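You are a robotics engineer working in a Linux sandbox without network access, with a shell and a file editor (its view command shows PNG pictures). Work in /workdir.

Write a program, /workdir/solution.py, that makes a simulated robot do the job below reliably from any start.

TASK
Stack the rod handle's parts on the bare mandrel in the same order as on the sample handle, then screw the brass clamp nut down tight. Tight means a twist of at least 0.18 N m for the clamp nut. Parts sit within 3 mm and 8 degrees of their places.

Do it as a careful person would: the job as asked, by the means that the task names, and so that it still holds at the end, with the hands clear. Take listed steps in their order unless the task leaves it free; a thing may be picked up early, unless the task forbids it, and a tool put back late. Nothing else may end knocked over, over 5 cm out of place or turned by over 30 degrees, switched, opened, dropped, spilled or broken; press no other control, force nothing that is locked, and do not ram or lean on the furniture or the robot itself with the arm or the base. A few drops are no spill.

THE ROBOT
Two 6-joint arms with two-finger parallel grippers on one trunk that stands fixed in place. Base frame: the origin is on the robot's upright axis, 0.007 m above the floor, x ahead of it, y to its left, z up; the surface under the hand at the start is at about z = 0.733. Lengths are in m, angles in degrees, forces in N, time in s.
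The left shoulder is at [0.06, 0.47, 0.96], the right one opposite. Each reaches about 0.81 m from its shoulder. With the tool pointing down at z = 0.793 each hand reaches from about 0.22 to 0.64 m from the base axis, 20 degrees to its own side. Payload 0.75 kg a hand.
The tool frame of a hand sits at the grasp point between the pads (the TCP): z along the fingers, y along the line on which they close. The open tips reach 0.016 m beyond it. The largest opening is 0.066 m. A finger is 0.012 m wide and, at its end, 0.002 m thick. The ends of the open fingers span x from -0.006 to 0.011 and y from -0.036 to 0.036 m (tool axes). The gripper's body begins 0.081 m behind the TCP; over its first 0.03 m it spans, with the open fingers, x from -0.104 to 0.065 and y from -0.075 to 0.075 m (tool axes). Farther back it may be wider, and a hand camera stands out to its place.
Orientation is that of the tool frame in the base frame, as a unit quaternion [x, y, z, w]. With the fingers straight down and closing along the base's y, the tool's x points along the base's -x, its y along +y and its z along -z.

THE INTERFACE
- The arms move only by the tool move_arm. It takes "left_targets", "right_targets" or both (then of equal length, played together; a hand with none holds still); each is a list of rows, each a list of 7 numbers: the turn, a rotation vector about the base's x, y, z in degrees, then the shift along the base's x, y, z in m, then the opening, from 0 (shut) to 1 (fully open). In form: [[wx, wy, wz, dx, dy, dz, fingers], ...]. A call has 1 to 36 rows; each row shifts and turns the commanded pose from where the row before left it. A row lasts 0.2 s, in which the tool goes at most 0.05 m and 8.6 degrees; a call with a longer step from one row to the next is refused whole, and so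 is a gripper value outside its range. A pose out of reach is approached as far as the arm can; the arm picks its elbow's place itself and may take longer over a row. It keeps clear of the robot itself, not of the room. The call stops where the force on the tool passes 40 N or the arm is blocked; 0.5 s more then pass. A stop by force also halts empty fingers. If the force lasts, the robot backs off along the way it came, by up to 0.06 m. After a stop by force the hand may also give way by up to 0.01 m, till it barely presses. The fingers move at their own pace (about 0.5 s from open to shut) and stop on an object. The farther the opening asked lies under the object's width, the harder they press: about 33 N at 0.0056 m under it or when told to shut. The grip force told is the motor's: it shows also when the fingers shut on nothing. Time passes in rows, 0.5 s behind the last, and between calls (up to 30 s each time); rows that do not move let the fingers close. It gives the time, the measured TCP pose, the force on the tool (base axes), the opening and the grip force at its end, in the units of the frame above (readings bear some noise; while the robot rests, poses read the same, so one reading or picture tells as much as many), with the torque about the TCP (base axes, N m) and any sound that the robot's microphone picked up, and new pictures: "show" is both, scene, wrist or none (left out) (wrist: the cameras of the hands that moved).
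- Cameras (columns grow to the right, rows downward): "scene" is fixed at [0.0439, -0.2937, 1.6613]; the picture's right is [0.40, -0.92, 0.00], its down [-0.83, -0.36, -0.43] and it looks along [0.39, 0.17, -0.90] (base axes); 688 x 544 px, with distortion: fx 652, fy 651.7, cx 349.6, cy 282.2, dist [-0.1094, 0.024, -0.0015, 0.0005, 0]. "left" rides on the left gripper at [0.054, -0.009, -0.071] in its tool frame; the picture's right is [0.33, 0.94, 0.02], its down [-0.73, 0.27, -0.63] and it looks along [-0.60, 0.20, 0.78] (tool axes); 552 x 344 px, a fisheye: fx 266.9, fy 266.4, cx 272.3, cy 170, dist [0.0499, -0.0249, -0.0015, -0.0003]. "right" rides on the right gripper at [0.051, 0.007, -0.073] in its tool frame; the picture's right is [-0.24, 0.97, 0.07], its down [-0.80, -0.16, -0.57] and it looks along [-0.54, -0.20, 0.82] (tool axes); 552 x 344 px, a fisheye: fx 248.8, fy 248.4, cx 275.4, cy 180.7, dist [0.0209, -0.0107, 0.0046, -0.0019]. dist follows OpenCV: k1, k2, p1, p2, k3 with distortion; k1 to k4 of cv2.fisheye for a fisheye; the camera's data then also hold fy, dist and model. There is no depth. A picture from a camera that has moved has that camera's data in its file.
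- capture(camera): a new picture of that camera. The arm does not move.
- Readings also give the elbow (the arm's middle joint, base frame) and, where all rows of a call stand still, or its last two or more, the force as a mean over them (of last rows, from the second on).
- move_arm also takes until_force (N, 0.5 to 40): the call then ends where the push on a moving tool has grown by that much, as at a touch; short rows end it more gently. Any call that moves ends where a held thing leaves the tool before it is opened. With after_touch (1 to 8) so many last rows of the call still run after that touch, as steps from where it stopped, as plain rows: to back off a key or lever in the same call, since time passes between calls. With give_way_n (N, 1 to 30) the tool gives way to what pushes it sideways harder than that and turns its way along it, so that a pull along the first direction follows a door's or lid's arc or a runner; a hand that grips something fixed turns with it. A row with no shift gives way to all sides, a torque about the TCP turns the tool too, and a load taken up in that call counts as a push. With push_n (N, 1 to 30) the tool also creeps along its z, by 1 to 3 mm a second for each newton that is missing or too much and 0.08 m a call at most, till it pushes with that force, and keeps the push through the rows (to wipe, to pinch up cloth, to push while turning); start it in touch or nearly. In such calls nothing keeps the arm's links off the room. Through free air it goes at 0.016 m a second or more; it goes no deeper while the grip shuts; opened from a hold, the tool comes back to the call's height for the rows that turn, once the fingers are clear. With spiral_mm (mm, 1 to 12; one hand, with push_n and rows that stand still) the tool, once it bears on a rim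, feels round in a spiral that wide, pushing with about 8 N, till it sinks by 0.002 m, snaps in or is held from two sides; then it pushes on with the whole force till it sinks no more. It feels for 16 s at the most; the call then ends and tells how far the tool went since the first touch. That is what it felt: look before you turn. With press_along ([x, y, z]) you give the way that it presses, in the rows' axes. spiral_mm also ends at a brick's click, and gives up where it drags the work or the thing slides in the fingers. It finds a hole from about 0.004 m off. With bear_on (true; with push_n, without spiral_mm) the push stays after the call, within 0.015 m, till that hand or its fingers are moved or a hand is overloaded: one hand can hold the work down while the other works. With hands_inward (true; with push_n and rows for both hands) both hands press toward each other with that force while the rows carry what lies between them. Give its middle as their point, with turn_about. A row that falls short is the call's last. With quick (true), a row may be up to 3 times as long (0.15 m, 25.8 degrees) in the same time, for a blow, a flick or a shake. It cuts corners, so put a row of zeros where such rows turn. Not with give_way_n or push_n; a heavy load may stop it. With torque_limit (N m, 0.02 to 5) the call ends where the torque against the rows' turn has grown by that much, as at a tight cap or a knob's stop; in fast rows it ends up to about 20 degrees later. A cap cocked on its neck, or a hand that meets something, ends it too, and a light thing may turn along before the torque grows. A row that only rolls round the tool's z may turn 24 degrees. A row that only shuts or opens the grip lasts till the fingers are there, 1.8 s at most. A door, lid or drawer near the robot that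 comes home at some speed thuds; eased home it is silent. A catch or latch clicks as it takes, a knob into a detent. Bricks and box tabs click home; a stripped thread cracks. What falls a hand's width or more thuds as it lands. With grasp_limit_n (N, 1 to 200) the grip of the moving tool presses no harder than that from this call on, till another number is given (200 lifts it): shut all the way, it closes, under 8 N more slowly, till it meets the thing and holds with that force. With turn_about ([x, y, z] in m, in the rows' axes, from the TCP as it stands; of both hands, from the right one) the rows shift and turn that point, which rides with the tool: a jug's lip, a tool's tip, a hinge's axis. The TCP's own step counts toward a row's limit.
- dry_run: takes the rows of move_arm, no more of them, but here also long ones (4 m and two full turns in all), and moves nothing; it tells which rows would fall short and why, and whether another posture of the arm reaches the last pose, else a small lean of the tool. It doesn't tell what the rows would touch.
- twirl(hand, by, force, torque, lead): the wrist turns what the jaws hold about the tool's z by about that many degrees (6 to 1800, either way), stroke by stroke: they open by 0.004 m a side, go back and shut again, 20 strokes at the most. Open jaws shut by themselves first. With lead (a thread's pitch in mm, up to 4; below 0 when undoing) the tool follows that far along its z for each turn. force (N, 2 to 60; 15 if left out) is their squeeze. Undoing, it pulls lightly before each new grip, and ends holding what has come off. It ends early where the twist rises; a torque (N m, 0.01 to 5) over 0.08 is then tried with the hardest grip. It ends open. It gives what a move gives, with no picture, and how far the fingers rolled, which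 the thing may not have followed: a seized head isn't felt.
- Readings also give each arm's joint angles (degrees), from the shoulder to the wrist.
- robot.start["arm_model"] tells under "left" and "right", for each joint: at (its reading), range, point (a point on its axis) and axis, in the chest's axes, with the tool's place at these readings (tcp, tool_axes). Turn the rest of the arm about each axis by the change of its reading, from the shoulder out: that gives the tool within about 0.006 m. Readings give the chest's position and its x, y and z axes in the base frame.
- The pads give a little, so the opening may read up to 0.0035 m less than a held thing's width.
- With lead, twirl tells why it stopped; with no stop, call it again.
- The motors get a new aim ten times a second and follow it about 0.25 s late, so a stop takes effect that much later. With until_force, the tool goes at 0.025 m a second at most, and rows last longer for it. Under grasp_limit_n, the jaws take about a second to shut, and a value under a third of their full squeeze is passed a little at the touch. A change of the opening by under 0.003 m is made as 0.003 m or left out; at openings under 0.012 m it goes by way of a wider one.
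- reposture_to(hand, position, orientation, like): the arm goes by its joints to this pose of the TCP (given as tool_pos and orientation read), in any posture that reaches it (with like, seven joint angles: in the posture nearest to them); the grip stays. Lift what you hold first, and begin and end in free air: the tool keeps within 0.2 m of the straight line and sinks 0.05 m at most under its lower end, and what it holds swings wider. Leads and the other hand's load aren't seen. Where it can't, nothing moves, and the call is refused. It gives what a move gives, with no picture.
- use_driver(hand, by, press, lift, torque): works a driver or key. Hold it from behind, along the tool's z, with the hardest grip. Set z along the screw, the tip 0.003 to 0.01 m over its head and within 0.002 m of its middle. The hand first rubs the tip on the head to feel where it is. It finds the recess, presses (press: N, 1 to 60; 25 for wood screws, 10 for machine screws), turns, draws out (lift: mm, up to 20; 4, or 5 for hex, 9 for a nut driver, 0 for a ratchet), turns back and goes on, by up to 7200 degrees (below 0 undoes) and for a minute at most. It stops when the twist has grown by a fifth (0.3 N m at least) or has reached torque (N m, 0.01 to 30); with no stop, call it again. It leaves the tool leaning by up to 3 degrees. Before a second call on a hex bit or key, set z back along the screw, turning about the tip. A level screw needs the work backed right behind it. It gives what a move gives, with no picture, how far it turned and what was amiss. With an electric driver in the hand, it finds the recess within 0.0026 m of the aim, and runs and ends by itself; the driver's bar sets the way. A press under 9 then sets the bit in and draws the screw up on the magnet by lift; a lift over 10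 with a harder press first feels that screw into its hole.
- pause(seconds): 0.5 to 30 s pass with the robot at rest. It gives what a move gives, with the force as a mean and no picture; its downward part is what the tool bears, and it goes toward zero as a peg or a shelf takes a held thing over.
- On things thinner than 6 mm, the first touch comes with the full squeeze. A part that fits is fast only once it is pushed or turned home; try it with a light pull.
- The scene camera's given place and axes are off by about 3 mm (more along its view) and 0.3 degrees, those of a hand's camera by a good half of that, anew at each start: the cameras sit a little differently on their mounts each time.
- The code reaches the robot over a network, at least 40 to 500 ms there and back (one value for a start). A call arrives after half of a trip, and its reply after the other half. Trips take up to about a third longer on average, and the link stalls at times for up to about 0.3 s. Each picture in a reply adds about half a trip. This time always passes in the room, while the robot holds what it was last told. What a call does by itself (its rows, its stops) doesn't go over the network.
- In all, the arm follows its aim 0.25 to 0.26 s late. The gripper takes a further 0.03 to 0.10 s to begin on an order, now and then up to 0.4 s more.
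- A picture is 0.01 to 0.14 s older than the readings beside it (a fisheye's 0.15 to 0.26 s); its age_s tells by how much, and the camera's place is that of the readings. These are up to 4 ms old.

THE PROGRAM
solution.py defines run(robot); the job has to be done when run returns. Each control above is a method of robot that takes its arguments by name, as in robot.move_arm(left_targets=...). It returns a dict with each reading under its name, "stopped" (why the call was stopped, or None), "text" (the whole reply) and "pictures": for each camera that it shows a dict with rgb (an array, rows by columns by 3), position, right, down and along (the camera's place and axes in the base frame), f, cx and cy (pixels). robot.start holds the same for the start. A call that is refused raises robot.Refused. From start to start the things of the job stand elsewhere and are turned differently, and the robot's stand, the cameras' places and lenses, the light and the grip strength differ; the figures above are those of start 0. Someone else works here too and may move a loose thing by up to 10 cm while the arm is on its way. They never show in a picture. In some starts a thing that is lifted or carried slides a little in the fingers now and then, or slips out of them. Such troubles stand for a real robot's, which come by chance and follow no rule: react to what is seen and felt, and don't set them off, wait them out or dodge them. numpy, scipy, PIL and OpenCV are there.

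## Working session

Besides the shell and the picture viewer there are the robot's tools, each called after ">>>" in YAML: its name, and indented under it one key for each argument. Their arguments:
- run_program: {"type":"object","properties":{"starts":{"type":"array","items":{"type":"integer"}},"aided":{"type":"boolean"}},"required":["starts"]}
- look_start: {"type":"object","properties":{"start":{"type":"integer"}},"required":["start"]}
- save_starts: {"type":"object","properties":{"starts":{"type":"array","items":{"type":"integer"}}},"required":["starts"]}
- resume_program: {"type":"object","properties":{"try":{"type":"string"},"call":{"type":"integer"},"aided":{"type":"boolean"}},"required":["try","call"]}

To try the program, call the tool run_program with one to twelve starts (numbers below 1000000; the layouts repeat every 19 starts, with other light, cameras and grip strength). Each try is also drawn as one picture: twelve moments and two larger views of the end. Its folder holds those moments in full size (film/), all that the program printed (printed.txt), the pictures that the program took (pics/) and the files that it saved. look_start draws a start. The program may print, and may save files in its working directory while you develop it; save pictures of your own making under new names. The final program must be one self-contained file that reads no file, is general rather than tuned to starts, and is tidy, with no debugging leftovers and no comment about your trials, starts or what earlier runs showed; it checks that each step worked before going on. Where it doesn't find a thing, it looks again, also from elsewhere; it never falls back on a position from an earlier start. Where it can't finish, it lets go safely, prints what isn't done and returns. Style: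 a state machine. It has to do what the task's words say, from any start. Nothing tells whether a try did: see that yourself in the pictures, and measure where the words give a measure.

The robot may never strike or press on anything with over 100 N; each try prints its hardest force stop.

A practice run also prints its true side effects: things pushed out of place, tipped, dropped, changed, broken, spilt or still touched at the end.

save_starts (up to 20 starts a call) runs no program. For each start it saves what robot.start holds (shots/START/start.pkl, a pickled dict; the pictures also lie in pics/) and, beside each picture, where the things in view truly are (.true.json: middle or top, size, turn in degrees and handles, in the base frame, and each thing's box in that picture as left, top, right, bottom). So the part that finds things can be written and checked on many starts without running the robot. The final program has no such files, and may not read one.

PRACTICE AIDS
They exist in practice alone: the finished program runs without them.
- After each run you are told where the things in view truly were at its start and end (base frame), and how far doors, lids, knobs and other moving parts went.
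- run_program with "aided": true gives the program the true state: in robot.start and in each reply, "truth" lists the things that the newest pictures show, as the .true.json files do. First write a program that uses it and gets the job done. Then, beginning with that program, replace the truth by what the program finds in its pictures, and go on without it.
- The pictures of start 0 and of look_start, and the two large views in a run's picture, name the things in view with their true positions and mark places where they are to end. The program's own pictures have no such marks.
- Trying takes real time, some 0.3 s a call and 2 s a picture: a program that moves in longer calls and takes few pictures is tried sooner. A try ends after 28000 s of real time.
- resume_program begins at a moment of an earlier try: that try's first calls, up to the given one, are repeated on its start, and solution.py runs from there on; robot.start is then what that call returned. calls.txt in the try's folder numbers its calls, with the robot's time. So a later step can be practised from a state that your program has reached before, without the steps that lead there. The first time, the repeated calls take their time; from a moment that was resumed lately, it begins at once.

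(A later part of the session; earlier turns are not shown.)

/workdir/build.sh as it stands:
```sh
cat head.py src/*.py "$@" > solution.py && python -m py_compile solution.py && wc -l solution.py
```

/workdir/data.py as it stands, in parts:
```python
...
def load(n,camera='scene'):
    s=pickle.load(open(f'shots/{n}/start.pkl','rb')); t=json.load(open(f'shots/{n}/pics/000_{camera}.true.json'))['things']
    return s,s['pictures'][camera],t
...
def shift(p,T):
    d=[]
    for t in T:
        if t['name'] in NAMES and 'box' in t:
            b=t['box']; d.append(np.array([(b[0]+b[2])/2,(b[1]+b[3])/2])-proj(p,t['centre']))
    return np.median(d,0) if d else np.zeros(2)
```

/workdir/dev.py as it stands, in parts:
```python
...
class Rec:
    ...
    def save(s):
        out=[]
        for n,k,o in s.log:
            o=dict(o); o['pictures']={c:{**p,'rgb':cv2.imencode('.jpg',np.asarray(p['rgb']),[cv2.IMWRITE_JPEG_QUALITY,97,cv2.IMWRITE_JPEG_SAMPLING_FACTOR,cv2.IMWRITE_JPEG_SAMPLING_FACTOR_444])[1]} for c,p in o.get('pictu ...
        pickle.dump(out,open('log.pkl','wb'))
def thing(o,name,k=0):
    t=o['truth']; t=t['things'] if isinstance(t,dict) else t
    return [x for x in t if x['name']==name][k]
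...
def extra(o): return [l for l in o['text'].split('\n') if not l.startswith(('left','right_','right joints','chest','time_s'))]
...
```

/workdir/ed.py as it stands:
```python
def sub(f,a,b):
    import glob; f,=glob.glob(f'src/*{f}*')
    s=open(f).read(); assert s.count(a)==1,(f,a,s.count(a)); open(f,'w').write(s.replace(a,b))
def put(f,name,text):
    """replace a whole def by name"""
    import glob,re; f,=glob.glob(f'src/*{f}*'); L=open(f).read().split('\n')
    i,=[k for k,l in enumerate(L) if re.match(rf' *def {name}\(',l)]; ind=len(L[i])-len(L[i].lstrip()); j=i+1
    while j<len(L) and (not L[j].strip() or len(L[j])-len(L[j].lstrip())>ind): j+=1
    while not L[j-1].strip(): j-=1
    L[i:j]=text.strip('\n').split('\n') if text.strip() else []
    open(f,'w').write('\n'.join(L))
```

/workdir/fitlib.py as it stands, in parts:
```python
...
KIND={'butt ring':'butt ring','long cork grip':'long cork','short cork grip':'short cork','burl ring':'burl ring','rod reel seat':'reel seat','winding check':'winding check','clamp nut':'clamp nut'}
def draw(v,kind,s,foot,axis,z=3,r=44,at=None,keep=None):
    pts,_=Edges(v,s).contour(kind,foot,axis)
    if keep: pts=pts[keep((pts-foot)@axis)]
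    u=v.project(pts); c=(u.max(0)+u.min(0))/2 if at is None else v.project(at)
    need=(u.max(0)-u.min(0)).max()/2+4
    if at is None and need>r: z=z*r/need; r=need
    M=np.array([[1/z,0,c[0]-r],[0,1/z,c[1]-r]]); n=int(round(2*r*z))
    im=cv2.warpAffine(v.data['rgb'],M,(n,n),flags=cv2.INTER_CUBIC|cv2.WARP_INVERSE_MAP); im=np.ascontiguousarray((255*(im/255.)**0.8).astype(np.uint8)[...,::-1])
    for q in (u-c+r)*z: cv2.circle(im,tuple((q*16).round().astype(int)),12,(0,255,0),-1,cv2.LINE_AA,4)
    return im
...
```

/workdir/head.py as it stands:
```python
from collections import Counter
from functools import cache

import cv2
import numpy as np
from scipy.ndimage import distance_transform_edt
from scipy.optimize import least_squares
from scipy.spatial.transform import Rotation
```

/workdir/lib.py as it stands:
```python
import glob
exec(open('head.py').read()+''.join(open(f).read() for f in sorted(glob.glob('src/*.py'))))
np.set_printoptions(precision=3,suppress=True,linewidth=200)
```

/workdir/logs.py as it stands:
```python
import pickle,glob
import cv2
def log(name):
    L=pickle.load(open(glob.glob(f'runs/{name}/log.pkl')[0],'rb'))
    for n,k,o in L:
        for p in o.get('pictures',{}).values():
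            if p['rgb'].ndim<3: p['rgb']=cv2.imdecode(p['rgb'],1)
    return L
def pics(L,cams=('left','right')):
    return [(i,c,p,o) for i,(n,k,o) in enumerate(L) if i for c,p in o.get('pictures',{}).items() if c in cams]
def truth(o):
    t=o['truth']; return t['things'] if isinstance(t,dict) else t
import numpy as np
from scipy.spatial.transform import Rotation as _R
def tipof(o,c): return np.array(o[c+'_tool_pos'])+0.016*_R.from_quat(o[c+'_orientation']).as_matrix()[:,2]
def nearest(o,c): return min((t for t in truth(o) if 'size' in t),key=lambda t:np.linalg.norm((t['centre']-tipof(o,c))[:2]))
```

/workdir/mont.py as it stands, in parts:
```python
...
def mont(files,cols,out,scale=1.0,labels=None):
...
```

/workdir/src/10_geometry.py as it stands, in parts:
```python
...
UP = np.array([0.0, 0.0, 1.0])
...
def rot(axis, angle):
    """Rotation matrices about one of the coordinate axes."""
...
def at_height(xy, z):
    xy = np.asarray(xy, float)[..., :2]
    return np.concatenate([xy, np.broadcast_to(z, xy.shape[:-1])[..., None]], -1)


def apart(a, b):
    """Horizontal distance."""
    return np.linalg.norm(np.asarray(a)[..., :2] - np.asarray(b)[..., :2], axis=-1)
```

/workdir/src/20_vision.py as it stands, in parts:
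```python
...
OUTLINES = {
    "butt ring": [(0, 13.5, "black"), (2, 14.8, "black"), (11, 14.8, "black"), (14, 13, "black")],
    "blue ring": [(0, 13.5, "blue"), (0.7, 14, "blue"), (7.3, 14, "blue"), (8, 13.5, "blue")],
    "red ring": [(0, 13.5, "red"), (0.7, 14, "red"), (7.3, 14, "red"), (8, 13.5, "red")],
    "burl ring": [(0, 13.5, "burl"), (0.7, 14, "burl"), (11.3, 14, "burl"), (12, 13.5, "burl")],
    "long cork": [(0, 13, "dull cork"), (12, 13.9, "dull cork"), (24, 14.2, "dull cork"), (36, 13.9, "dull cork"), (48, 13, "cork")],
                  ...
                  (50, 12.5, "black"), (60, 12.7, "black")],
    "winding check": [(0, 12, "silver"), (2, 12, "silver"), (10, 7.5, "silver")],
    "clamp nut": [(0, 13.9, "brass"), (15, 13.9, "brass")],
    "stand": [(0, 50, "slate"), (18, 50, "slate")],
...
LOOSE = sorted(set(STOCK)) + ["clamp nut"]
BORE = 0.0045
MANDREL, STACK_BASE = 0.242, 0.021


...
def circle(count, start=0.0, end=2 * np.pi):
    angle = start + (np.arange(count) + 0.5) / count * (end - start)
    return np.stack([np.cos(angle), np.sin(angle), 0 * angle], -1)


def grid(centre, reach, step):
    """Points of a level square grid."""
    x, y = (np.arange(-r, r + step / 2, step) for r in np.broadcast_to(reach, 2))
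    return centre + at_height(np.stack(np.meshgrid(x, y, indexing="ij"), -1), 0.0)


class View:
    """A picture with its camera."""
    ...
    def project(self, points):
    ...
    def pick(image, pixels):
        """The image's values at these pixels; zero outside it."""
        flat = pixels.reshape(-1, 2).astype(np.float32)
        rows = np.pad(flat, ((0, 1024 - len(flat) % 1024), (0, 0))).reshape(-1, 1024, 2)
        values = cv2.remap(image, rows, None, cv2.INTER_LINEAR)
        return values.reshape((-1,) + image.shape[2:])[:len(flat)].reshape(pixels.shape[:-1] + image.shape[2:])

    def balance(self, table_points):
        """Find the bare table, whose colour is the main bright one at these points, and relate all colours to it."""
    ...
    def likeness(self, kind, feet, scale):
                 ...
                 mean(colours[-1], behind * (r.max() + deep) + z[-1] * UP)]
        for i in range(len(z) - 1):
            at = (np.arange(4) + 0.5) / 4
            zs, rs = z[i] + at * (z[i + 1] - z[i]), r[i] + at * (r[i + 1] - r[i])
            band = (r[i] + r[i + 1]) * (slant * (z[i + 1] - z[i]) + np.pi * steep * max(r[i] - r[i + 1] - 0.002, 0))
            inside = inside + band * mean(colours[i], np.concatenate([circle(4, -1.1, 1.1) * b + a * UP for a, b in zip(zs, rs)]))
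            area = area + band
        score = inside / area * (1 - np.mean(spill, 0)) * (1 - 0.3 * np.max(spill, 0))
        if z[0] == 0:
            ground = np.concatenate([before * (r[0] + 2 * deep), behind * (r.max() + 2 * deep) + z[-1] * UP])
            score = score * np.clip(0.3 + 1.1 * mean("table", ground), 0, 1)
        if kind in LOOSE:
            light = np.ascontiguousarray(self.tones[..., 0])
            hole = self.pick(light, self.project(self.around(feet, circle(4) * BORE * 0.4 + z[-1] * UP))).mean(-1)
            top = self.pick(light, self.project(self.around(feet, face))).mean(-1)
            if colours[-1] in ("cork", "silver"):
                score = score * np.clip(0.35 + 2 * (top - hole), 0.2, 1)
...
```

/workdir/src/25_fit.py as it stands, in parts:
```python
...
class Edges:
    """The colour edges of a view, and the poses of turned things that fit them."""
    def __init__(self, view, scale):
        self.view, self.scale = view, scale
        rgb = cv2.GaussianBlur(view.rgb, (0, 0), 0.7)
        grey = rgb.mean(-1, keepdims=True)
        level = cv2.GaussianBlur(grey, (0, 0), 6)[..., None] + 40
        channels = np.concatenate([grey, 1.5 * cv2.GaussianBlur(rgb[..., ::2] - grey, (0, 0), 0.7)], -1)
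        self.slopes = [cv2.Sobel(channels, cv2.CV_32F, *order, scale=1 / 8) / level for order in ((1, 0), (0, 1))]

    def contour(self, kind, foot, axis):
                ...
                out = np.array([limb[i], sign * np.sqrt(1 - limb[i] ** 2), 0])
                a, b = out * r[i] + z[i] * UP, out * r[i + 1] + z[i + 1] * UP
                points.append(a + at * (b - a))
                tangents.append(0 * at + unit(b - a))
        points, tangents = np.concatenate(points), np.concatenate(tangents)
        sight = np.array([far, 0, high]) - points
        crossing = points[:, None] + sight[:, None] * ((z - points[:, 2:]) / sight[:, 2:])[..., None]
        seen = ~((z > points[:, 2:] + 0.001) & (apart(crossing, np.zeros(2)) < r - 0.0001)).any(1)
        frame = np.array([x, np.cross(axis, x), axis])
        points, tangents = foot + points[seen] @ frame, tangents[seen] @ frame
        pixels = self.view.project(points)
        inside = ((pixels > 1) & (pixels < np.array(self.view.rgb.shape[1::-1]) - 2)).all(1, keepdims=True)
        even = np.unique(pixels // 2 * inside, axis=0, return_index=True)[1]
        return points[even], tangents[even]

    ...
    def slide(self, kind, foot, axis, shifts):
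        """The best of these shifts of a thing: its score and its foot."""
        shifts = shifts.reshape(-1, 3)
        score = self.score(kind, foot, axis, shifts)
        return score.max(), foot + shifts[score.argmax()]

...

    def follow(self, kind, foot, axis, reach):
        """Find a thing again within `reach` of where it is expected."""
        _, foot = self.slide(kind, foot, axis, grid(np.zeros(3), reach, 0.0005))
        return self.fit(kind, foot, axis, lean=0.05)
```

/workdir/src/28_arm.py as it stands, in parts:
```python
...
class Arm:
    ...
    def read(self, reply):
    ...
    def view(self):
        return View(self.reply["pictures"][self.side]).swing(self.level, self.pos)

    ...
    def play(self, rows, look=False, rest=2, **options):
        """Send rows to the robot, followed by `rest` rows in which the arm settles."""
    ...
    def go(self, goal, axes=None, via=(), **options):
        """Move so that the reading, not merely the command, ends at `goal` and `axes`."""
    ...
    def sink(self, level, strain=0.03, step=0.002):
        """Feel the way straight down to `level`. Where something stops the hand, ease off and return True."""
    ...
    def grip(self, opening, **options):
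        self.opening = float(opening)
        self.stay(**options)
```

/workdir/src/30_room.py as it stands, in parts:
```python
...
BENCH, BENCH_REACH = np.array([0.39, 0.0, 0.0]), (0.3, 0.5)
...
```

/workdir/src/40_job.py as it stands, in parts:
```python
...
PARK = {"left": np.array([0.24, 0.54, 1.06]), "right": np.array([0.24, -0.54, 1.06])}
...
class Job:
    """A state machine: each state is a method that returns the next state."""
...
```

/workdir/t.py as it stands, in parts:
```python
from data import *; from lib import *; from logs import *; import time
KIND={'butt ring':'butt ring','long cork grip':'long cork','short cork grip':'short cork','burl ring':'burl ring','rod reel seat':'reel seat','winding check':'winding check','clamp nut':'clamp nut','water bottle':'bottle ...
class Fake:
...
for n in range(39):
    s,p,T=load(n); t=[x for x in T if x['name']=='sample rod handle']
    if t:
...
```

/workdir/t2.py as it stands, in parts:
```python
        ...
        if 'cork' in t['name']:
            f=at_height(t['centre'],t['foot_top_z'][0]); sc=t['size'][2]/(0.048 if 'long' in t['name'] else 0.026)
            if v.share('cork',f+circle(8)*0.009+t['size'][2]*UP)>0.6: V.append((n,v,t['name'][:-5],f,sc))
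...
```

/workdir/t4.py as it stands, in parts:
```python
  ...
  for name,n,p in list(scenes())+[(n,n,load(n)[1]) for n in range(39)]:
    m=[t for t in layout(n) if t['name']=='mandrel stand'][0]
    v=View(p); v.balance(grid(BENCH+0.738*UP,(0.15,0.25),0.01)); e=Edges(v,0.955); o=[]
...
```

View /workdir/v/a.png

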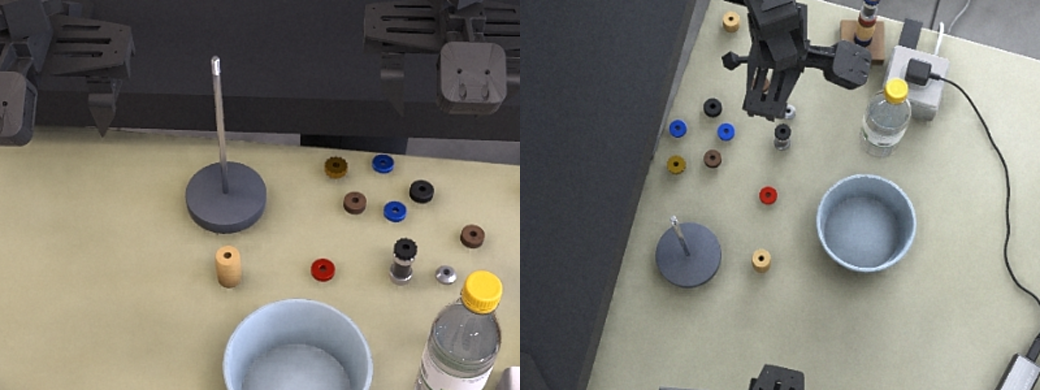

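```bash
cd /workdir && cat > t6.py <<'E'
from lib import *; from data import *; from mont import mont
D={}
for n in range(39):
    s,p,T=load(n); v=View(p); v.balance(grid(BENCH+0.738*UP,(0.15,0.25),0.01)); sh=shift(p,T)
    r,g,b=np.moveaxis(np.log(cv2.GaussianBlur(v.rgb,(0,0),0.8)+12),-1,0); raw=np.stack([(r+g+b)/3,r-g,b-g],-1)
    tab=np.median(raw[v.bare>0],0); dark=np.median(raw[(raw[...,0]<tab[0]-0.45)],0)
    for t in T:
        rad={'mandrel stand':0.028,'butt ring':0.009,'burl ring':0.009,'short cork grip':0.008,'long cork grip':0.008,'clamp nut':0.009,'winding check':0.007,'sample rod handle':0.027}.get(t['name'])
        if not rad: continue
        f=at_height(t['centre'],t['foot_top_z'][0]+0.018 if rad>0.02 else t['foot_top_z'][1])
        c=v.pick(raw,v.project(f+circle(24)*rad)+sh); m=np.median(c,0)
        D.setdefault(t['name'][-9:],[]).append((m,tab,dark))
    D.setdefault('table',[]).append((tab,tab,dark))
for k,d in D.items():
    m,tab,dark=np.array(d).swapaxes(0,1); o=[]
    for c in (1,2):
        def fit(X):
            X=np.c_[X,np.ones(len(m))]; w=np.ones(len(m))
            for _ in range(10): co=np.linalg.lstsq(X*w[:,None],m[:,c]*w,rcond=None)[0]; r=m[:,c]-X@co; w=1/np.sqrt(1+(r/0.06)**2)
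            return f"{np.round(co[:-1],2)} {1.48*np.median(abs(r)):.3f}"
        r=m[:,c]-tab[:,c]; o+=[f"\n   mean {np.median(m[:,c]):.2f} raw {fit(np.zeros((len(m),0)))} rel {1.48*np.median(abs(r-np.median(r))):.3f}",fit(tab[:,c]),fit(dark[:,c]),fit(np.c_[tab[:,c],dark[:,c]])]
    print(k,len(m),*o)
E
python t6.py
```

```text
rel stand 39 
   mean -0.02 raw [] 0.052 rel 0.027 [0.78] 0.019 [1.03] 0.012 [0.04 0.99] 0.012 
   mean 0.05 raw [] 0.056 rel 0.048 [0.7] 0.039 [1.03] 0.020 [0.13 0.93] 0.021
butt ring 39 
   mean 0.02 raw [] 0.050 rel 0.026 [0.77] 0.019 [1.] 0.008 [0.13 0.87] 0.008 
   mean -0.01 raw [] 0.052 rel 0.038 [0.62] 0.024 [0.9] 0.011 [0.14 0.79] 0.015
cork grip 78 
   mean 0.19 raw [] 0.041 rel 0.039 [0.65] 0.033 [0.87] 0.023 [0.11 0.75] 0.023 
   mean -0.32 raw [] 0.055 rel 0.041 [0.66] 0.035 [0.88] 0.036 [0.34 0.56] 0.029
burl ring 78 
   mean 0.24 raw [] 0.061 rel 0.030 [0.87] 0.027 [1.12] 0.022 [0.35 0.75] 0.025 
   mean -0.16 raw [] 0.058 rel 0.035 [0.77] 0.034 [1.] 0.031 [0.52 0.45] 0.027
ing check 39 
   mean 0.01 raw [] 0.052 rel 0.023 [0.75] 0.013 [0.94] 0.006 [0.19 0.74] 0.007 
   mean -0.03 raw [] 0.037 rel 0.047 [0.61] 0.033 [0.93] 0.016 [0.12 0.84] 0.019
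clamp nut 39 
   mean 0.23 raw [] 0.069 rel 0.053 [0.79] 0.048 [1.08] 0.037 [0.15 0.92] 0.037 
   mean -0.84 raw [] 0.153 rel 0.146 [1.07] 0.152 [0.86] 0.140 [0.77 0.49] 0.147
od handle 37 
   mean 0.19 raw [] 0.052 rel 0.036 [0.76] 0.036 [0.98] 0.029 [0.05 0.94] 0.028 
   mean -0.22 raw [] 0.078 rel 0.049 [0.74] 0.035 [0.86] 0.045 [0.54 0.34] 0.032
table 39 
   mean 0.06 raw [] 0.061 rel 0.000 [1.] 0.000 [1.04] 0.024 [ 1. -0.] 0.000 
   mean -0.12 raw [] 0.046 rel 0.000 [1.] 0.000 [0.82] 0.036 [1. 0.] 0.000
```

```bash
cd /workdir && grep -v "trail\| tip \[\| part \|touch" runs/021_start4/notes.txt | cut -c1-70 | paste - - | column -t -s$'\t' | cut -c1-150; python - <<'E'
import pickle,numpy as np
J=pickle.load(open('runs/021_start4/job.pkl','rb')); print(J.keys(), J['arm'].keys())
E
```

```text
dict_keys(['table', 'scale', 'order', 'stacked', 'sightings', 'misses', 'setbacks', 'sample', 'stand', 'tip', 'sole', 'things', 'way', 'plumb', 'rod', 'stray', 'kind', 'grasp_way', 'target', 'chosen', 'held', 'seat', 'drop', 'arm']) dict_keys(['side', 'axes', 'pos', 'width', 'push', 'q', 'aim', 'aim_axes', 'eye', 'way', 'level', 'middle', 'opening', 'slack'])bash: column: command not found
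```

```bash
cd /workdir && cat > brief.py <<'E'
import sys,re
for n in sys.argv[1:]:
    print('==',n); line=''
    for l in open(f'runs/{n}/notes.txt'):
        i,t=l.rstrip().split(' ',1); t2=re.sub(r'\s+',' ',t).replace('[ ','[').strip()
        if not t.startswith(' '):
            if line: print(line)
            line=f'{i} {t2[:70]}'
        elif t2.startswith('off'): line+=' o'+t2[3:t2.index(']')+1].strip()
        elif t2.startswith(('STOPPED','IN')): line+=' '+t2[:2]+t2[t2.index('['):t2.index(']')+1]
        elif t2.startswith('put'): line+=' PUT'
        elif not t2.startswith(('part','touch','held','tip','trail')): line+=' '+t2[:50]
    print(line)
E
python brief.py 021_start4; tail -22 runs/021_start4/notes.txt | cut -c1-120
```

```text
== 021_start4
6 tip [316.7 122.8 961.6] scale 0.916 table 0.7398 [3.1 -2.2 -0. ] [-54.
9 rehearse [317.8 123.9 961.6] rod [-0.2 2.2 221.8] stray [0.1 0.2 0. ]
12 sample [456. 258. 739.8] 0.03 0.36 ['butt ring', 'blue ring', 'long co
12 order True
14 butt ring right [363.6 -38.5] [115. 0.] 0.026 0.029 o[3.2 -1.8 0. ] PUT
53 butt ring left [271. -56.8] [32. 0.] 0.015 0.032 o[3.2 -0.5 0. ] ST[-0.7 0.2 2.4] IN[-0.1 0.5 -9.5]
95 blue ring left [243. 252.7] [-190. 20.] 0.021 0.033
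101 blue ring left [249.4 177.1] [-177. 10.] 0.003 0.009 o[2.1 -0.3 -1. ] PUT
135 blue ring left [291.7 283.7] [81. 0.] 0.02 0.036 o[1.6 0.5 0. ] IN[-0.4 0.4 -9.3]
164 long cork right [434. 56.] [45. 20.] 0.021 0.033 o[2. -1.7 -2.1] PUT
199 long cork left [273.9 -58.9] [22. 0.] 0.015 0.031 o[1.8 -0.9 0. ] IN[-0.1 0.4 -16.5]
235 burl ring left [307.5 -35.8] [-64. 0.] 0.021 0.031 o[1.8 0.3 0. ] IN[0.6 0.8 -9. ]
267 red ring right [331.4 -109.5] [43. 0.] 0.03 0.03 o[1.7 -0.7 0. ] PUT
301 red ring left [309.2 -37.8] [-64. 0.] 0.021 0.031 o[3.6 0.5 0. ] SLID [-0.1 0.8 0.2] ST[-0.1 -0.7 -1.1] ST[-0.1 -0.4 -0.1] IN[-0.8 -0.4 -9.5]
357 reel seat left [303.3 31.1] [-51. 0.] 0.016 0.023 o[3. 0.6 0. ] IN[0.1 0.9 -14.2]
390 blue ring left [377.7 268.6] [58. 20.] 0.003 0.016 o[1.9 0. -2.1] PUT
423 blue ring left [329. -38.3] [-122. 0.] 0.029 0.031 o[-0.6 -1.4 0. ] IN[0.2 0.3 -8.8]
453 short cork left [337.2 215.9] [-93. 30.] 0.004 0.019 o[-0.6 2.1 -3. ] PUT
487 short cork left [324. -39.1] [-113. 0.] 0.026 0.035 o[3. 2.7 0. ] o[-2. 0.6 0. ] IN[0.1 0. -12.5]
535 burl ring left [451.1 143.8] [-40. 20.] 0.984 -0.004 o[2. -0.2 -2.1] PUT
568 burl ring left [328.8 -37.1] [-62. 0.] 0.025 0.031 o[2. 0.8 0. ] ST[-0.2 -0.6 -1.1] IN[0.1 0.3 -11.1]
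610 winding check right [375.1 -111.9] [49. 0.] 0.03 0.091 o[5.1 -0. 0. ] o[-1.5 -0. 0. ] PUT
656 winding check left [288.1 1.2] [-34. 0.] 0.019 0.04 o[4.6 0.3 0. ] o[0.1 0.2 0. ] IN[-0.1 0.3 -8.5]
700 clamp nut right [369.4 20.1] [48. 0.] 0.028 0.03 o[0.9 2. 0. ] PUT
740 clamp nut left [289.1 -2.4] [-44. 0.] 0.018 0.043 o[3.9 -0.1 0. ] ST[0.3 0.4 0. ] ST[0.3 -0.4 -0.1] ST[0.3 -0.2 0. ] ST[-0.6 -0.2 -0.2] ST[0.1 -0.1 -0.1] ST[0.8 -0.2 -0.2] ST[0.6 -1. 0.1] ST[0.5 0.2 -0.2] PUT
845 clamp nut left [327.4 240.8] [59. 0.] 0.016 0.034 o[2.7 0.8 0. ] IN[0.9 0.2 -4.9]
870 nut at 870
808    STOPPED [ 0.8 -0.2 -0.2] drop 2.5
809    held [-3.1  1.8 -1. ] [-3.4  2. ] 0.46 0.0256
809    tip [-0.1 -0.   0. ] [-0.6 -0.3  0. ] False hover 54
817    trail [ 1.2  0.6 13.3] [-0.1  0.1  9.8] [-0.   0.4  6.8] [-0.2  0.1  4.7] [ 0.1 -0.9  1.5]
817    STOPPED [ 0.6 -1.   0.1] drop 2.5
818    held [-3.3  1.6 -0.9] [-2.1  3.3] 0.48 0.0256
818    tip [ 0.3  0.2 -0. ] [-0.7 -0.4  0. ] False hover 54
826    trail [ 1.5 -0.9 14.1] [-0.   0.6 10.3] [0.1 0.6 7.4] [-0.2 -0.5  4.3] [ 0.5 -0.5  2.3]
826    STOPPED [ 0.5  0.2 -0.2] drop 2.6
826    put down [330. 240.] [-50.   0.]
845 clamp nut left [327.4 240.8] [59.  0.] 0.016 0.034
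846    part [   2.3   -4.8 -121.5] dz 3 [-1.2 -4. ] 0.8 0.95 {}
847    part [ -4.5   1.8 -41.4] dz 0 [-1.2 -0.2] 0.58 0.9 {}
858    touch True -2.7 [ 0.8  3.8 -2.3] 0.5
858       off [2.7 0.8 0. ] 8.4
859    held [-2.5  0.3 -1.1] [-0.6 -4.1] 0.53 0.0254
861    held [-2.6 -0.1 -0.8] [-0.7  5.2] 0.54 0.0254
861    tip [-1.3 -0.2 -0. ] [-0.2  0.3 -0. ] False hover 56
870    trail [-1.2  0.1 11. ] [-0.9 -0.   8.6] [ 0.2 -0.5  5.6] [0.6 0.2 2.7]
870    IN [ 0.9  0.2 -4.9] drop 2.4
870    held [-4.1 -0.4  0.1] [-0.2  2.2] 0.53 0.0254
870 nut at 870
```

```bash
cd /workdir && grep -n "held" runs/021_start4/notes.txt | tail -14 | cut -c1-80; cat > t5.py <<'E'
from fitlib import *
np.set_printoptions(precision=1,suppress=True)
L=pickle.load(open('runs/021_start4/log.pkl','rb')); ims=[]; k='clamp nut'; s=0.93
for i,h in ((809,(-3.1,1.8,-1)),(817,(-3.1,1.8,-1)),(859,(-2.5,0.3,-1.1)),(870,(-4,0,0))):
    o=L[i][2]; c,p=list(o['pictures'].items())[0]; p=dict(p); p['rgb']=cv2.imdecode(p['rgb'],1)
    tip=tipof(o,c); R=Rotation.from_quat(o[c+'_orientation']).as_matrix(); v=View(p); e=Edges(v,s)
    f,ax,ag=e.follow(k,tip+R@h/1000,-R[:,2],0.004)
    print((f-tip)@R*1000,np.degrees(ax@R)[:2],round(ag,2))
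    ims.append(draw(v,k,s,f,ax,3.4,52))
mont(ims,4,'v/a.png')
E
python t5.py
```

```text
196:696    held [ 2.9 -0.2 -4.5] [ 0.9 -0.4] 0.63 0.021
202:717    held [ 0.4  1.  -1. ] [-1.2 -1.1] 0.53 0.0254
209:754    held [-2.5  1.8 -1.4] [-3.7 -3.8] 0.48 0.0256
210:756    held [-2.8  1.3 -1.4] [-3.4  2.7] 0.54 0.0256
214:765    held [-2.9  1.5 -1.3] [-2.2  3.4] 0.49 0.0256
218:774    held [-3.1  1.5 -1.4] [-2.8  3. ] 0.51 0.0256
222:783    held [-2.7  1.2 -1. ] [-2.7  2.7] 0.55 0.0256
226:791    held [-3.2  1.2 -1.1] [-3.1  2.7] 0.5 0.0256
230:800    held [-3.2  1.5 -1.1] [-2.8  2.8] 0.53 0.0256
234:809    held [-3.1  1.8 -1. ] [-3.4  2. ] 0.46 0.0256
238:818    held [-3.3  1.6 -0.9] [-2.1  3.3] 0.48 0.0256
248:859    held [-2.5  0.3 -1.1] [-0.6 -4.1] 0.53 0.0254
249:861    held [-2.6 -0.1 -0.8] [-0.7  5.2] 0.54 0.0254
253:870    held [-4.1 -0.4  0.1] [-0.2  2.2] 0.53 0.0254
[-3.8 -0.3 -0.3] [1.8 2.2] 0.41
[-3.1  1.5 -0.2] [-1.  -2.8] 0.49
[-3.6  0.9  0.6] [ 3.7 -2.5] 0.55
[-4.8 -0.1  1.5] [5.  2.2] 0.51
```

View /workdir/v/a.png

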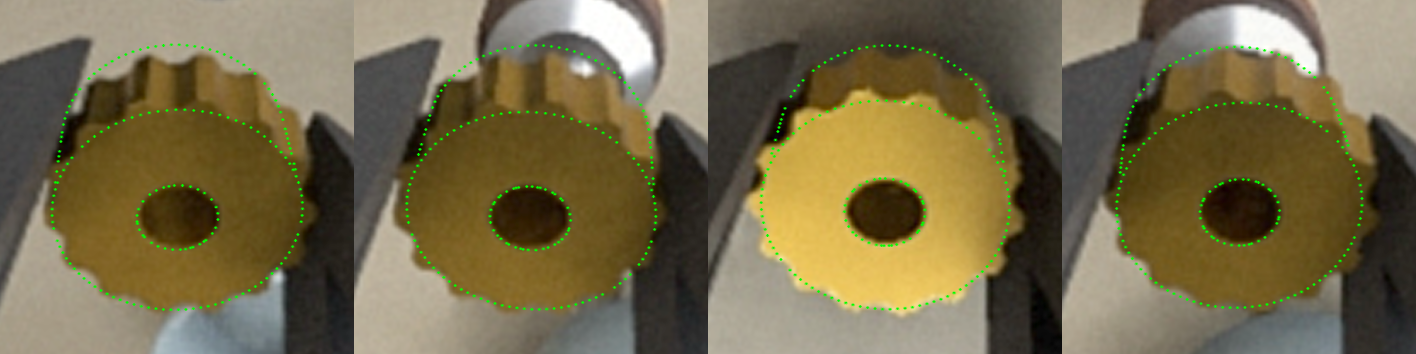

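```bash
cd /workdir && cat > t7.py <<'E'
from fitlib import *
L=pickle.load(open('runs/021_start4/log.pkl','rb')); ims=[]; k='clamp nut'; s=0.93
for i,h,zz in ((859,(-2.5,0.3,-1.1),15),(809,(-3.1,1.8,-1),15),(809,(-3.1,1.8,-1),0)):
    o=L[i][2]; c,p=list(o['pictures'].items())[0]; p=dict(p); p['rgb']=cv2.imdecode(p['rgb'],1)
    tip=tipof(o,c); R=Rotation.from_quat(o[c+'_orientation']).as_matrix(); v=View(p); e=Edges(v,s)
    f,ax,ag=e.follow(k,tip+R@h/1000,-R[:,2],0.004)
    top=f+ax*0.015*s; ax=-R[:,2]; top=top-ax*(15-zz)*s/1000
    th=np.radians(np.arange(0,360,1/3)); rr=np.arange(11,16.5,1/30)[:,None]*s/1000
    P=top+(rr*np.cos(th))[...,None]*R[:,0]+(rr*np.sin(th))[...,None]*R[:,1]
    im=v.pick(v.rgb,v.project(P)).astype(np.uint8)[...,::-1].copy(); im[::30,::6]=255; ims.append(im)
cv2.imwrite('v/a.png',np.vstack(ims))
E
python t7.py
```

```text
(no output)
```

View /workdir/v/a.png

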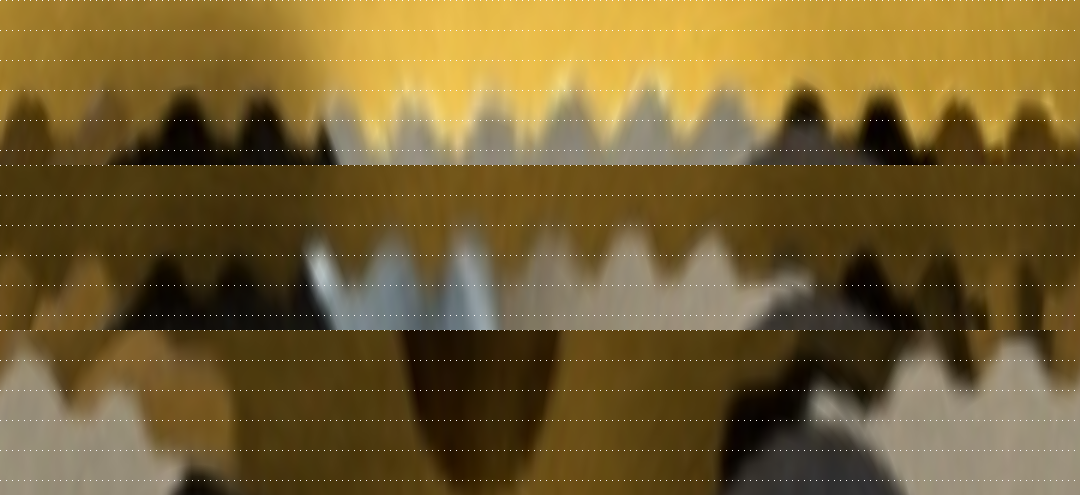

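```bash
cd /workdir && python - <<'E'
from ed import *
sub('fit','''        frame = np.array([x, np.cross(axis, x), axis])
''','''        if kind == "clamp nut":
            seen &= tangents[:, 2] == 0
            out = at_height(points, 0.0) * (apart(points, np.zeros(2)) > 2 * BORE)[:, None] * FLUTE_DEPTH
            wave = FLUTES * np.arctan2(points[:, 1:2], points[:, :1]) + self.phase
            points, tangents = points + out * np.cos(wave), tangents - out * np.sin(wave) * FLUTES / r[-1]
        frame = np.array([x, np.cross(axis, x), axis])
''')
sub('fit','''        self.view, self.scale = view, scale
''','''        self.view, self.scale = view, scale
        self.phase = 0.0  # of the nut's flutes
''')
put('fit','follow','''
    def follow(self, kind, foot, axis, reach):
        """Find a thing again within `reach` of where it is expected."""
        tried = []
        for self.phase in np.arange(10 if kind == "clamp nut" else 1) * np.pi / 5:
            tried.append((*self.slide(kind, foot, axis, grid(np.zeros(3), reach, 0.0005)), self.phase))
        _, foot, self.phase = max(tried, key=lambda option: option[0])
        return self.fit(kind, foot, axis, lean=0.05)
''')
sub('vision','BORE = 0.0045\n','BORE = 0.0045\nFLUTES, FLUTE_DEPTH = 14, 0.052  # round the nut\'s rim; as a share of its radius\n')
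E
cat > t5.py <<'E'
from fitlib import *
np.set_printoptions(precision=1,suppress=True)
L=pickle.load(open('runs/021_start4/log.pkl','rb')); k='clamp nut'; s=0.93
for z0 in (0,2,3,4,5):
  OUTLINES[k]=[(z0,14.5,'brass'),(15,14.5,'brass')]; out=[]; ims=[]
  for i,h in ((809,(-3.1,1.8,-1)),(817,(-3.1,1.8,-1)),(859,(-2.5,0.3,-1.1)),(870,(-4,0,0))):
    o=L[i][2]; c,p=list(o['pictures'].items())[0]; p=dict(p); p['rgb']=cv2.imdecode(p['rgb'],1)
    tip=tipof(o,c); R=Rotation.from_quat(o[c+'_orientation']).as_matrix(); v=View(p); e=Edges(v,s)
    f,ax,ag=e.follow(k,tip+R@h/1000,-R[:,2],0.004)
    out+=[(f-tip)@R*1000,np.degrees(ax@R)[:2],round(ag,2)]
    ims.append(draw(v,k,s,f,ax,3.4,52,phase=e.phase))
  print(z0,*out)
  if z0==4: mont(ims,4,'v/a.png')
E
sed -i 's/at=None,keep=None):/at=None,keep=None,phase=0):/; s/    pts,_=Edges(v,s).contour(kind,foot,axis)/    e=Edges(v,s); e.phase=phase; pts,_=e.contour(kind,foot,axis)/' fitlib.py; python t5.py
```

```text
0 [-3.1  0.5  0. ] [-0.7  0.1] 0.69 [-2.4  0.5 -0.6] [-1.7  0.3] 0.79 [-1.5  0.1 -1. ] [ 0.4 -0.9] 0.78 [-2.3  0.4  0.1] [ 0.2 -1. ] 0.79
2 [-5.4  1.3  2.1] [ 1.9 -0.9] 0.67 [-2.3  0.4 -0.8] [-1.8  0.3] 0.74 [-3.6  0.9  1. ] [ 3.  -2.1] 0.7 [-3.2  0.6  0.9] [ 1.3 -1.2] 0.76
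3 [-4.7  1.   1.5] [ 1.1 -0.5] 0.77 [-4.4  1.1  1.2] [ 0.5 -0.2] 0.74 [-3.3  0.7  0.7] [ 2.6 -1.2] 0.75 [-3.9  1.   1.6] [ 2.1 -1.6] 0.78
4 [-4.1  0.7  0.9] [0.3 0.1] 0.83 [-3.7  0.9  0.6] [-0.2  0.3] 0.8 [-2.5  0.2  0.3] [1.3 0.9] 0.59 [-3.1  0.7  0.9] [ 1.1 -1.2] 0.89
5 [-3.1  0.4  0. ] [-0.7  0.5] 0.88 [-3.   0.6 -0.1] [-0.9  0.5] 0.88 [-2.1  0.  -0.3] [1.5 0.8] 0.69 [-2.6  0.3  0.4] [0.7 0.2] 0.77
```

View /workdir/v/a.png

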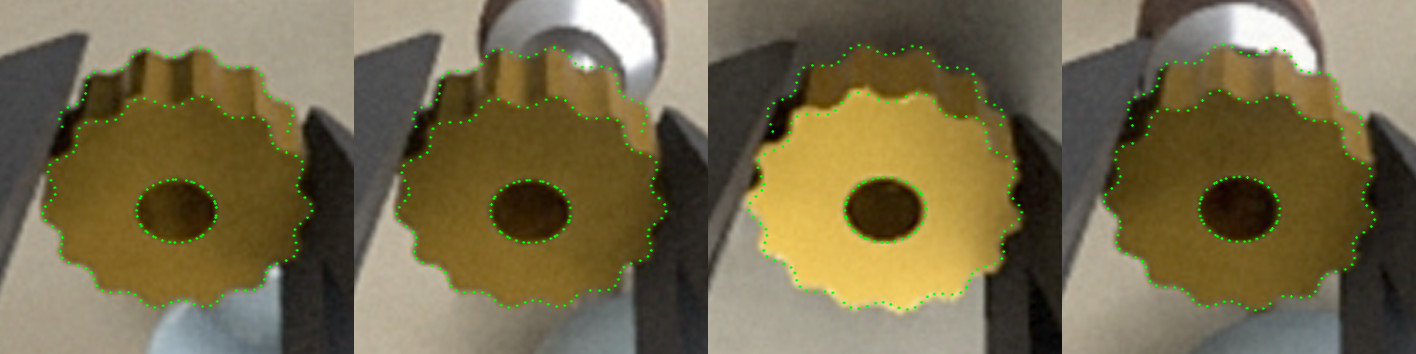

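```bash
cd /workdir && python - <<'E'
from ed import *
sub('vision','[(0, 13.9, "brass"), (15, 13.9, "brass")]','[(5, 14.5, "brass"), (15, 14.5, "brass")]')
sub('vision','if z[0] == 0:','if kind != "bottle":')
E
cat > state.py <<'E'
import sys,base64
print("import base64\nSTATE=pickle.loads(base64.b64decode(%r))"%base64.b64encode(open(f'runs/{sys.argv[1]}/job.pkl','rb').read()))
print('''def restore(j):
    a=STATE.pop('arm'); vars(j).update(STATE); arm=j.worker=j.hand=j.arms[a['side']]; vars(arm).update(a)
    for o in j.arms.values():
        if o is not arm: o.aim=PARK[o.side]
    return arm
def patch(robot):
    for s in ('left','right'): robot.start['pictures'].setdefault(s,{'position':np.zeros(3),'rgb':np.zeros((8,8,3),np.uint8)})
''')
E
python state.py 021_start4 > st.py; cat > exp2.py <<'E'
def run(robot):
    global R
    patch(robot); R=Rec(robot); j=Job(R); arm=restore(j); j.scale=0.925
    def tell(tag):
        o=arm.reply; s=''
        if o.get('pictures'):
            n=thing(o,'clamp nut'); m=thing(o,'mandrel stand'); axes=arm.level@arm.axes
            f,ax,ag=Edges(arm.view(),j.scale).follow('clamp nut',j.nut,UP,0.004); j.nut=f
            s=f"nut {n['centre'][2]} y{n['yaw']} t{n['tilt']} stand {m['centre'][:2]} y{m['yaw']} t{m['tilt']} seen {(f+0.0093*UP-arm.pos)@axes*1000} {ag:.2f}"
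        print(tag,(arm.pos-j.tip)*1000,f"q6 {np.degrees(arm.q[5]):.0f} Fz {arm.push:.0f} T {o[arm.side+'_moment']@arm.axes[:,2]:.2f} w {arm.width*1000:.1f} {o[arm.side+'_finger_force']:.0f}N",s,*[l for l in extra(o) if 'heard' in l])
    def roll(deg,step=22,**k):
        n=int(np.ceil(abs(deg)/step)); arm.play([(arm.aim,arm.aim_axes@rot(2,np.radians(deg*i/n))) for i in range(1,n+1)],**k)
    j.nut=arm.pos+arm.level@arm.axes@j.held[0]
    try:
        tell('start'); print(arm.sink(arm.pos[2]-0.008,0.009)); tell('sunk')
        arm.grip(0.036,look=True); tell('open')
        for _ in range(2):
            arm.go(at_height(j.nut,j.tip[2]-0.009),look=True); tell('centre')
        roll(-120,look=True); tell('back')
        for i in range(5):
            arm.grip(0,grasp_limit_n=5); tell('grip')
            roll(240); tell('roll')
            arm.grip(0.036,rest=0); roll(-240,look=True); tell('back')
    finally: R.save()
E
sh build.sh dev.py st.py exp2.py
```

```text
1198 solution.py
```

>>> resume_program:
  try: "021_start4"
  call: 870
  aided: true

```text
start 4: the program ran to its end; ended at 1519 s after 28 calls; force stops 0; side effects: none; picture: runs/022_start4/film.png
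truly, at the start (base frame, m): mandrel stand middle [0.321, 0.133, 0.849], turned -163.0 degrees; butt ring middle [0.367, -0.038, 0.743], turned 4.0 degrees; trim ring middle [0.244, 0.255, 0.74], turned 103.0 degrees; long cork grip middle [0.437, 0.059, 0.759], turned 63.0 degrees; burl ring middle [0.31, -0.035, 0.742], turned -64.0 degrees; trim ring middle [0.334, -0.11, 0.74], turned -47.0 degrees; rod reel seat middle [0.306, 0.031, 0.764], turned -164.0 degrees; trim ring middle [0.38, 0.271, 0.74], turned -34.0 degrees; short cork grip middle [0.339, 0.219, 0.748], turned -36.0 degrees; burl ring middle [0.454, 0.146, 0.742], turned 162.0 degrees; winding check middle [0.379, -0.113, 0.741], turned 34.0 degrees; clamp nut middle [0.372, 0.021, 0.743], turned 152.0 degrees; lid middle [0.521, 0.168, 0.946], turned -21.0 degrees; sample rod handle middle [0.456, 0.266, 0.85], turned -87.0 degrees; water bottle middle [0.521, 0.168, 0.843], turned -21.0 degrees; spooler plug middle [0.559, 0.256, 0.798], turned -85.0 degrees
truly, at the end (base frame, m): mandrel stand middle [0.328, 0.131, 0.849], turned -178.0 degrees; butt ring middle [0.328, 0.131, 0.763], turned -179.0 degrees; trim ring middle [0.328, 0.131, 0.773], turned -133.0 degrees; long cork grip middle [0.328, 0.131, 0.799], turned 45.0 degrees; burl ring middle [0.328, 0.131, 0.827], turned -83.0 degrees; trim ring middle [0.327, 0.131, 0.836], turned -4.0 degrees; rod reel seat middle [0.328, 0.131, 0.868], turned -143.0 degrees; trim ring middle [0.327, 0.131, 0.899], turned -55.0 degrees; short cork grip middle [0.327, 0.131, 0.915], turned 74.0 degrees; burl ring middle [0.327, 0.131, 0.933], turned 168.0 degrees; winding check middle [0.327, 0.131, 0.943], turned -23.0 degrees; clamp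 nut middle [0.328, 0.131, 0.958], turned -19.0 degrees; lid middle [0.521, 0.168, 0.946], turned -22.0 degrees; water bottle middle [0.521, 0.168, 0.843], turned -22.0 degrees; sample rod handle middle [0.456, 0.266, 0.85], turned -87.0 degrees; spooler plug middle [0.559, 0.256, 0.798], turned -85.0 degrees
truly, parts that move: power switch turns from -12 (shut) to 12 (open) degrees: 12 at the start, 12 to 12 on the way, 12 at the end; jog button slides from 0 (shut) to 4 (open) mm: -0 at the start, -0 to -0 on the way, -0 at the end
start [-2.7  2.6 -2.2] q6 2 Fz 3 T 0.01 w 25.4 32N nut 0.965 y23.0 t5 stand [0.321, 0.132] y-163.0 t0 seen [-2.3  0.4 -8.7] 0.52
True
sunk [-2.4  2.7 -5.6] q6 2 Fz 11 T -0.02 w 25.4 33N nut 0.962 y22.0 t0 stand [0.321, 0.132] y-163.0 t0 seen [-2.3  0.3 -9.4] 0.94
open [-2.3  3.4 -7.1] q6 2 Fz 3 T -0.02 w 36.3 0N nut 0.962 y22.0 t0 stand [0.321, 0.132] y-163.0 t0 seen [ -2.5  -0.1 -10.9] 0.89
centre [ -1.5   0.6 -11.2] q6 2 Fz -1 T 0.01 w 36.3 0N nut 0.962 y22.0 t0 stand [0.321, 0.132] y-163.0 t0 seen [  0.7   1.  -15. ] 0.86
centre [-0.7  0.5 -9.2] q6 2 Fz -2 T -0.06 w 36.3 0N nut 0.962 y22.0 t0 stand [0.321, 0.132] y-163.0 t0 seen [  1.1   0.2 -13. ] 0.90
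back [-0.1  0.6 -5.6] q6 -118 Fz -2 T 0.02 w 36.3 0N nut 0.962 y22.0 t0 stand [0.321, 0.132] y-163.0 t0 seen [-3.3  4.2 -9.7] 0.94
grip [-0.7  0.2 -5.6] q6 -118 Fz 0 T -0.01 w 26.9 4N 
roll [-0.8 -0.6 -8. ] q6 122 Fz 1 T -0.00 w 26.2 6N 
back [ 0.5  0.8 -5.9] q6 -117 Fz -2 T 0.02 w 36.1 0N nut 0.961 y175.0 t0 stand [0.322, 0.133] y-165.0 t0 seen [-4.1  4.  -9.4] 0.95
grip [-0.   0.6 -5.9] q6 -118 Fz -0 T -0.02 w 26.2 6N 
roll [ 0.   0.7 -8.5] q6 122 Fz -0 T -0.01 w 26.2 7N 
back [-0.1  0.7 -7.6] q6 -118 Fz -2 T 0.03 w 36.1 0N nut 0.961 y-48.0 t0 stand [0.323, 0.135] y-168.0 t0 seen [ -6.4   2.5 -10.7] 0.96
grip [-1.   0.7 -7.6] q6 -118 Fz -1 T 0.04 w 25.8 7N 
roll [ 2.7  0.9 -8.6] q6 122 Fz 0 T -0.01 w 25.6 6N 
back [-0.1  0.9 -7.1] q6 -117 Fz -1 T 0.01 w 35.7 0N nut 0.96 y79.0 t0 stand [0.328, 0.132] y-175.0 t0 seen [-5.5 -3.  -9.7] 0.92
grip [ 1.5  0.7 -6.9] q6 -118 Fz -0 T 0.00 w 26.2 7N 
roll [ 4.   1.3 -9.5] q6 123 Fz -0 T -0.03 w 26.2 6N 
back [ 0.1  0.8 -7.9] q6 -117 Fz -2 T 0.01 w 36.3 0N nut 0.959 y-155.0 t0 stand [0.328, 0.131] y-178.0 t0 seen [-5.1 -2.5 -9.7] 0.94
grip [ 1.1  1.1 -7.8] q6 -118 Fz -1 T 0.02 w 26.5 5N 
roll [  3.2   1.9 -10.4] q6 122 Fz 0 T -0.03 w 26.5 4N 
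back [-0.4  0.7 -7.7] q6 -118 Fz -2 T -0.00 w 36.3 0N nut 0.958 y-19.0 t0 stand [0.328, 0.131] y-178.0 t0 seen [-5.3 -3.2 -8.7] 0.92
```

```bash
cd /workdir && cat > exp2.py <<'E'
def run(robot):
    global R
    patch(robot); R=Rec(robot); j=Job(R); arm=restore(j); j.scale=0.925
    def tell(tag,quiet=False):
        o=arm.reply; s=''
        if o.get('pictures'):
            n=thing(o,'clamp nut'); m=thing(o,'mandrel stand'); axes=arm.level@arm.axes
            f,ax,ag=Edges(arm.view(),j.scale).follow('clamp nut',j.nut,UP,0.006); j.nut=f
            s=f"nut {n['centre'][2]} y{n['yaw']:.0f} stand {m['centre'][:2]} y{m['yaw']:.0f} seen {(f-j.tip)*1000} {ag:.2f}"
        if not quiet: print(tag,(arm.pos-j.tip)*1000,f"q6 {np.degrees(arm.q[5]):.0f} Fz {arm.push:.0f} T {o[arm.side+'_moment']@arm.axes[:,2]:.2f}",s,*[l for l in extra(o) if 'heard' in l])
        return j.nut
    def roll(deg,step=20,shift=0,**k):
        n=int(np.ceil(abs(deg)/step)); arm.play([(arm.aim+shift,arm.aim_axes@rot(2,np.radians(deg*i/n))) for i in range(1,n+1)],**k)
    j.nut=arm.pos+arm.level@arm.axes@j.held[0]
    try:
        arm.sink(arm.pos[2]-0.008,0.009)
        arm.grip(0.036,look=True); tell('open')
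        for d in (90,-45,-45,-45,-45): roll(d,look=True); b=tell('free'); a=b if d==90 else a
        roll(180)
        for i in range(14):
            e=at_height((a+b)/2-arm.pos,0.0) if i==0 else at_height((a+b-pa-pb)/2,0.0)
            roll(-180,shift=e*0.7,look=True); b=tell('back',i%3); pb=arm.pos
            arm.grip(0,grasp_limit_n=4,rest=0)
            roll(180); T=arm.reply[arm.side+'_moment']@arm.axes[:,2]
            arm.grip(0.036,look=True); a=tell(f'e{e[:2]*1000} T {T:.2f}'); pa=arm.pos
    finally: R.save(); pickle.dump({k:v for k,v in vars(j).items() if k not in('robot','arms','room','worker','hand','scene')}|{'arm':{k:v for k,v in vars(j.worker).items() if k not in('robot','reply')}},open('job.pkl','wb'))
E
sh build.sh dev.py st.py exp2.py
```

```text
1200 solution.py
```

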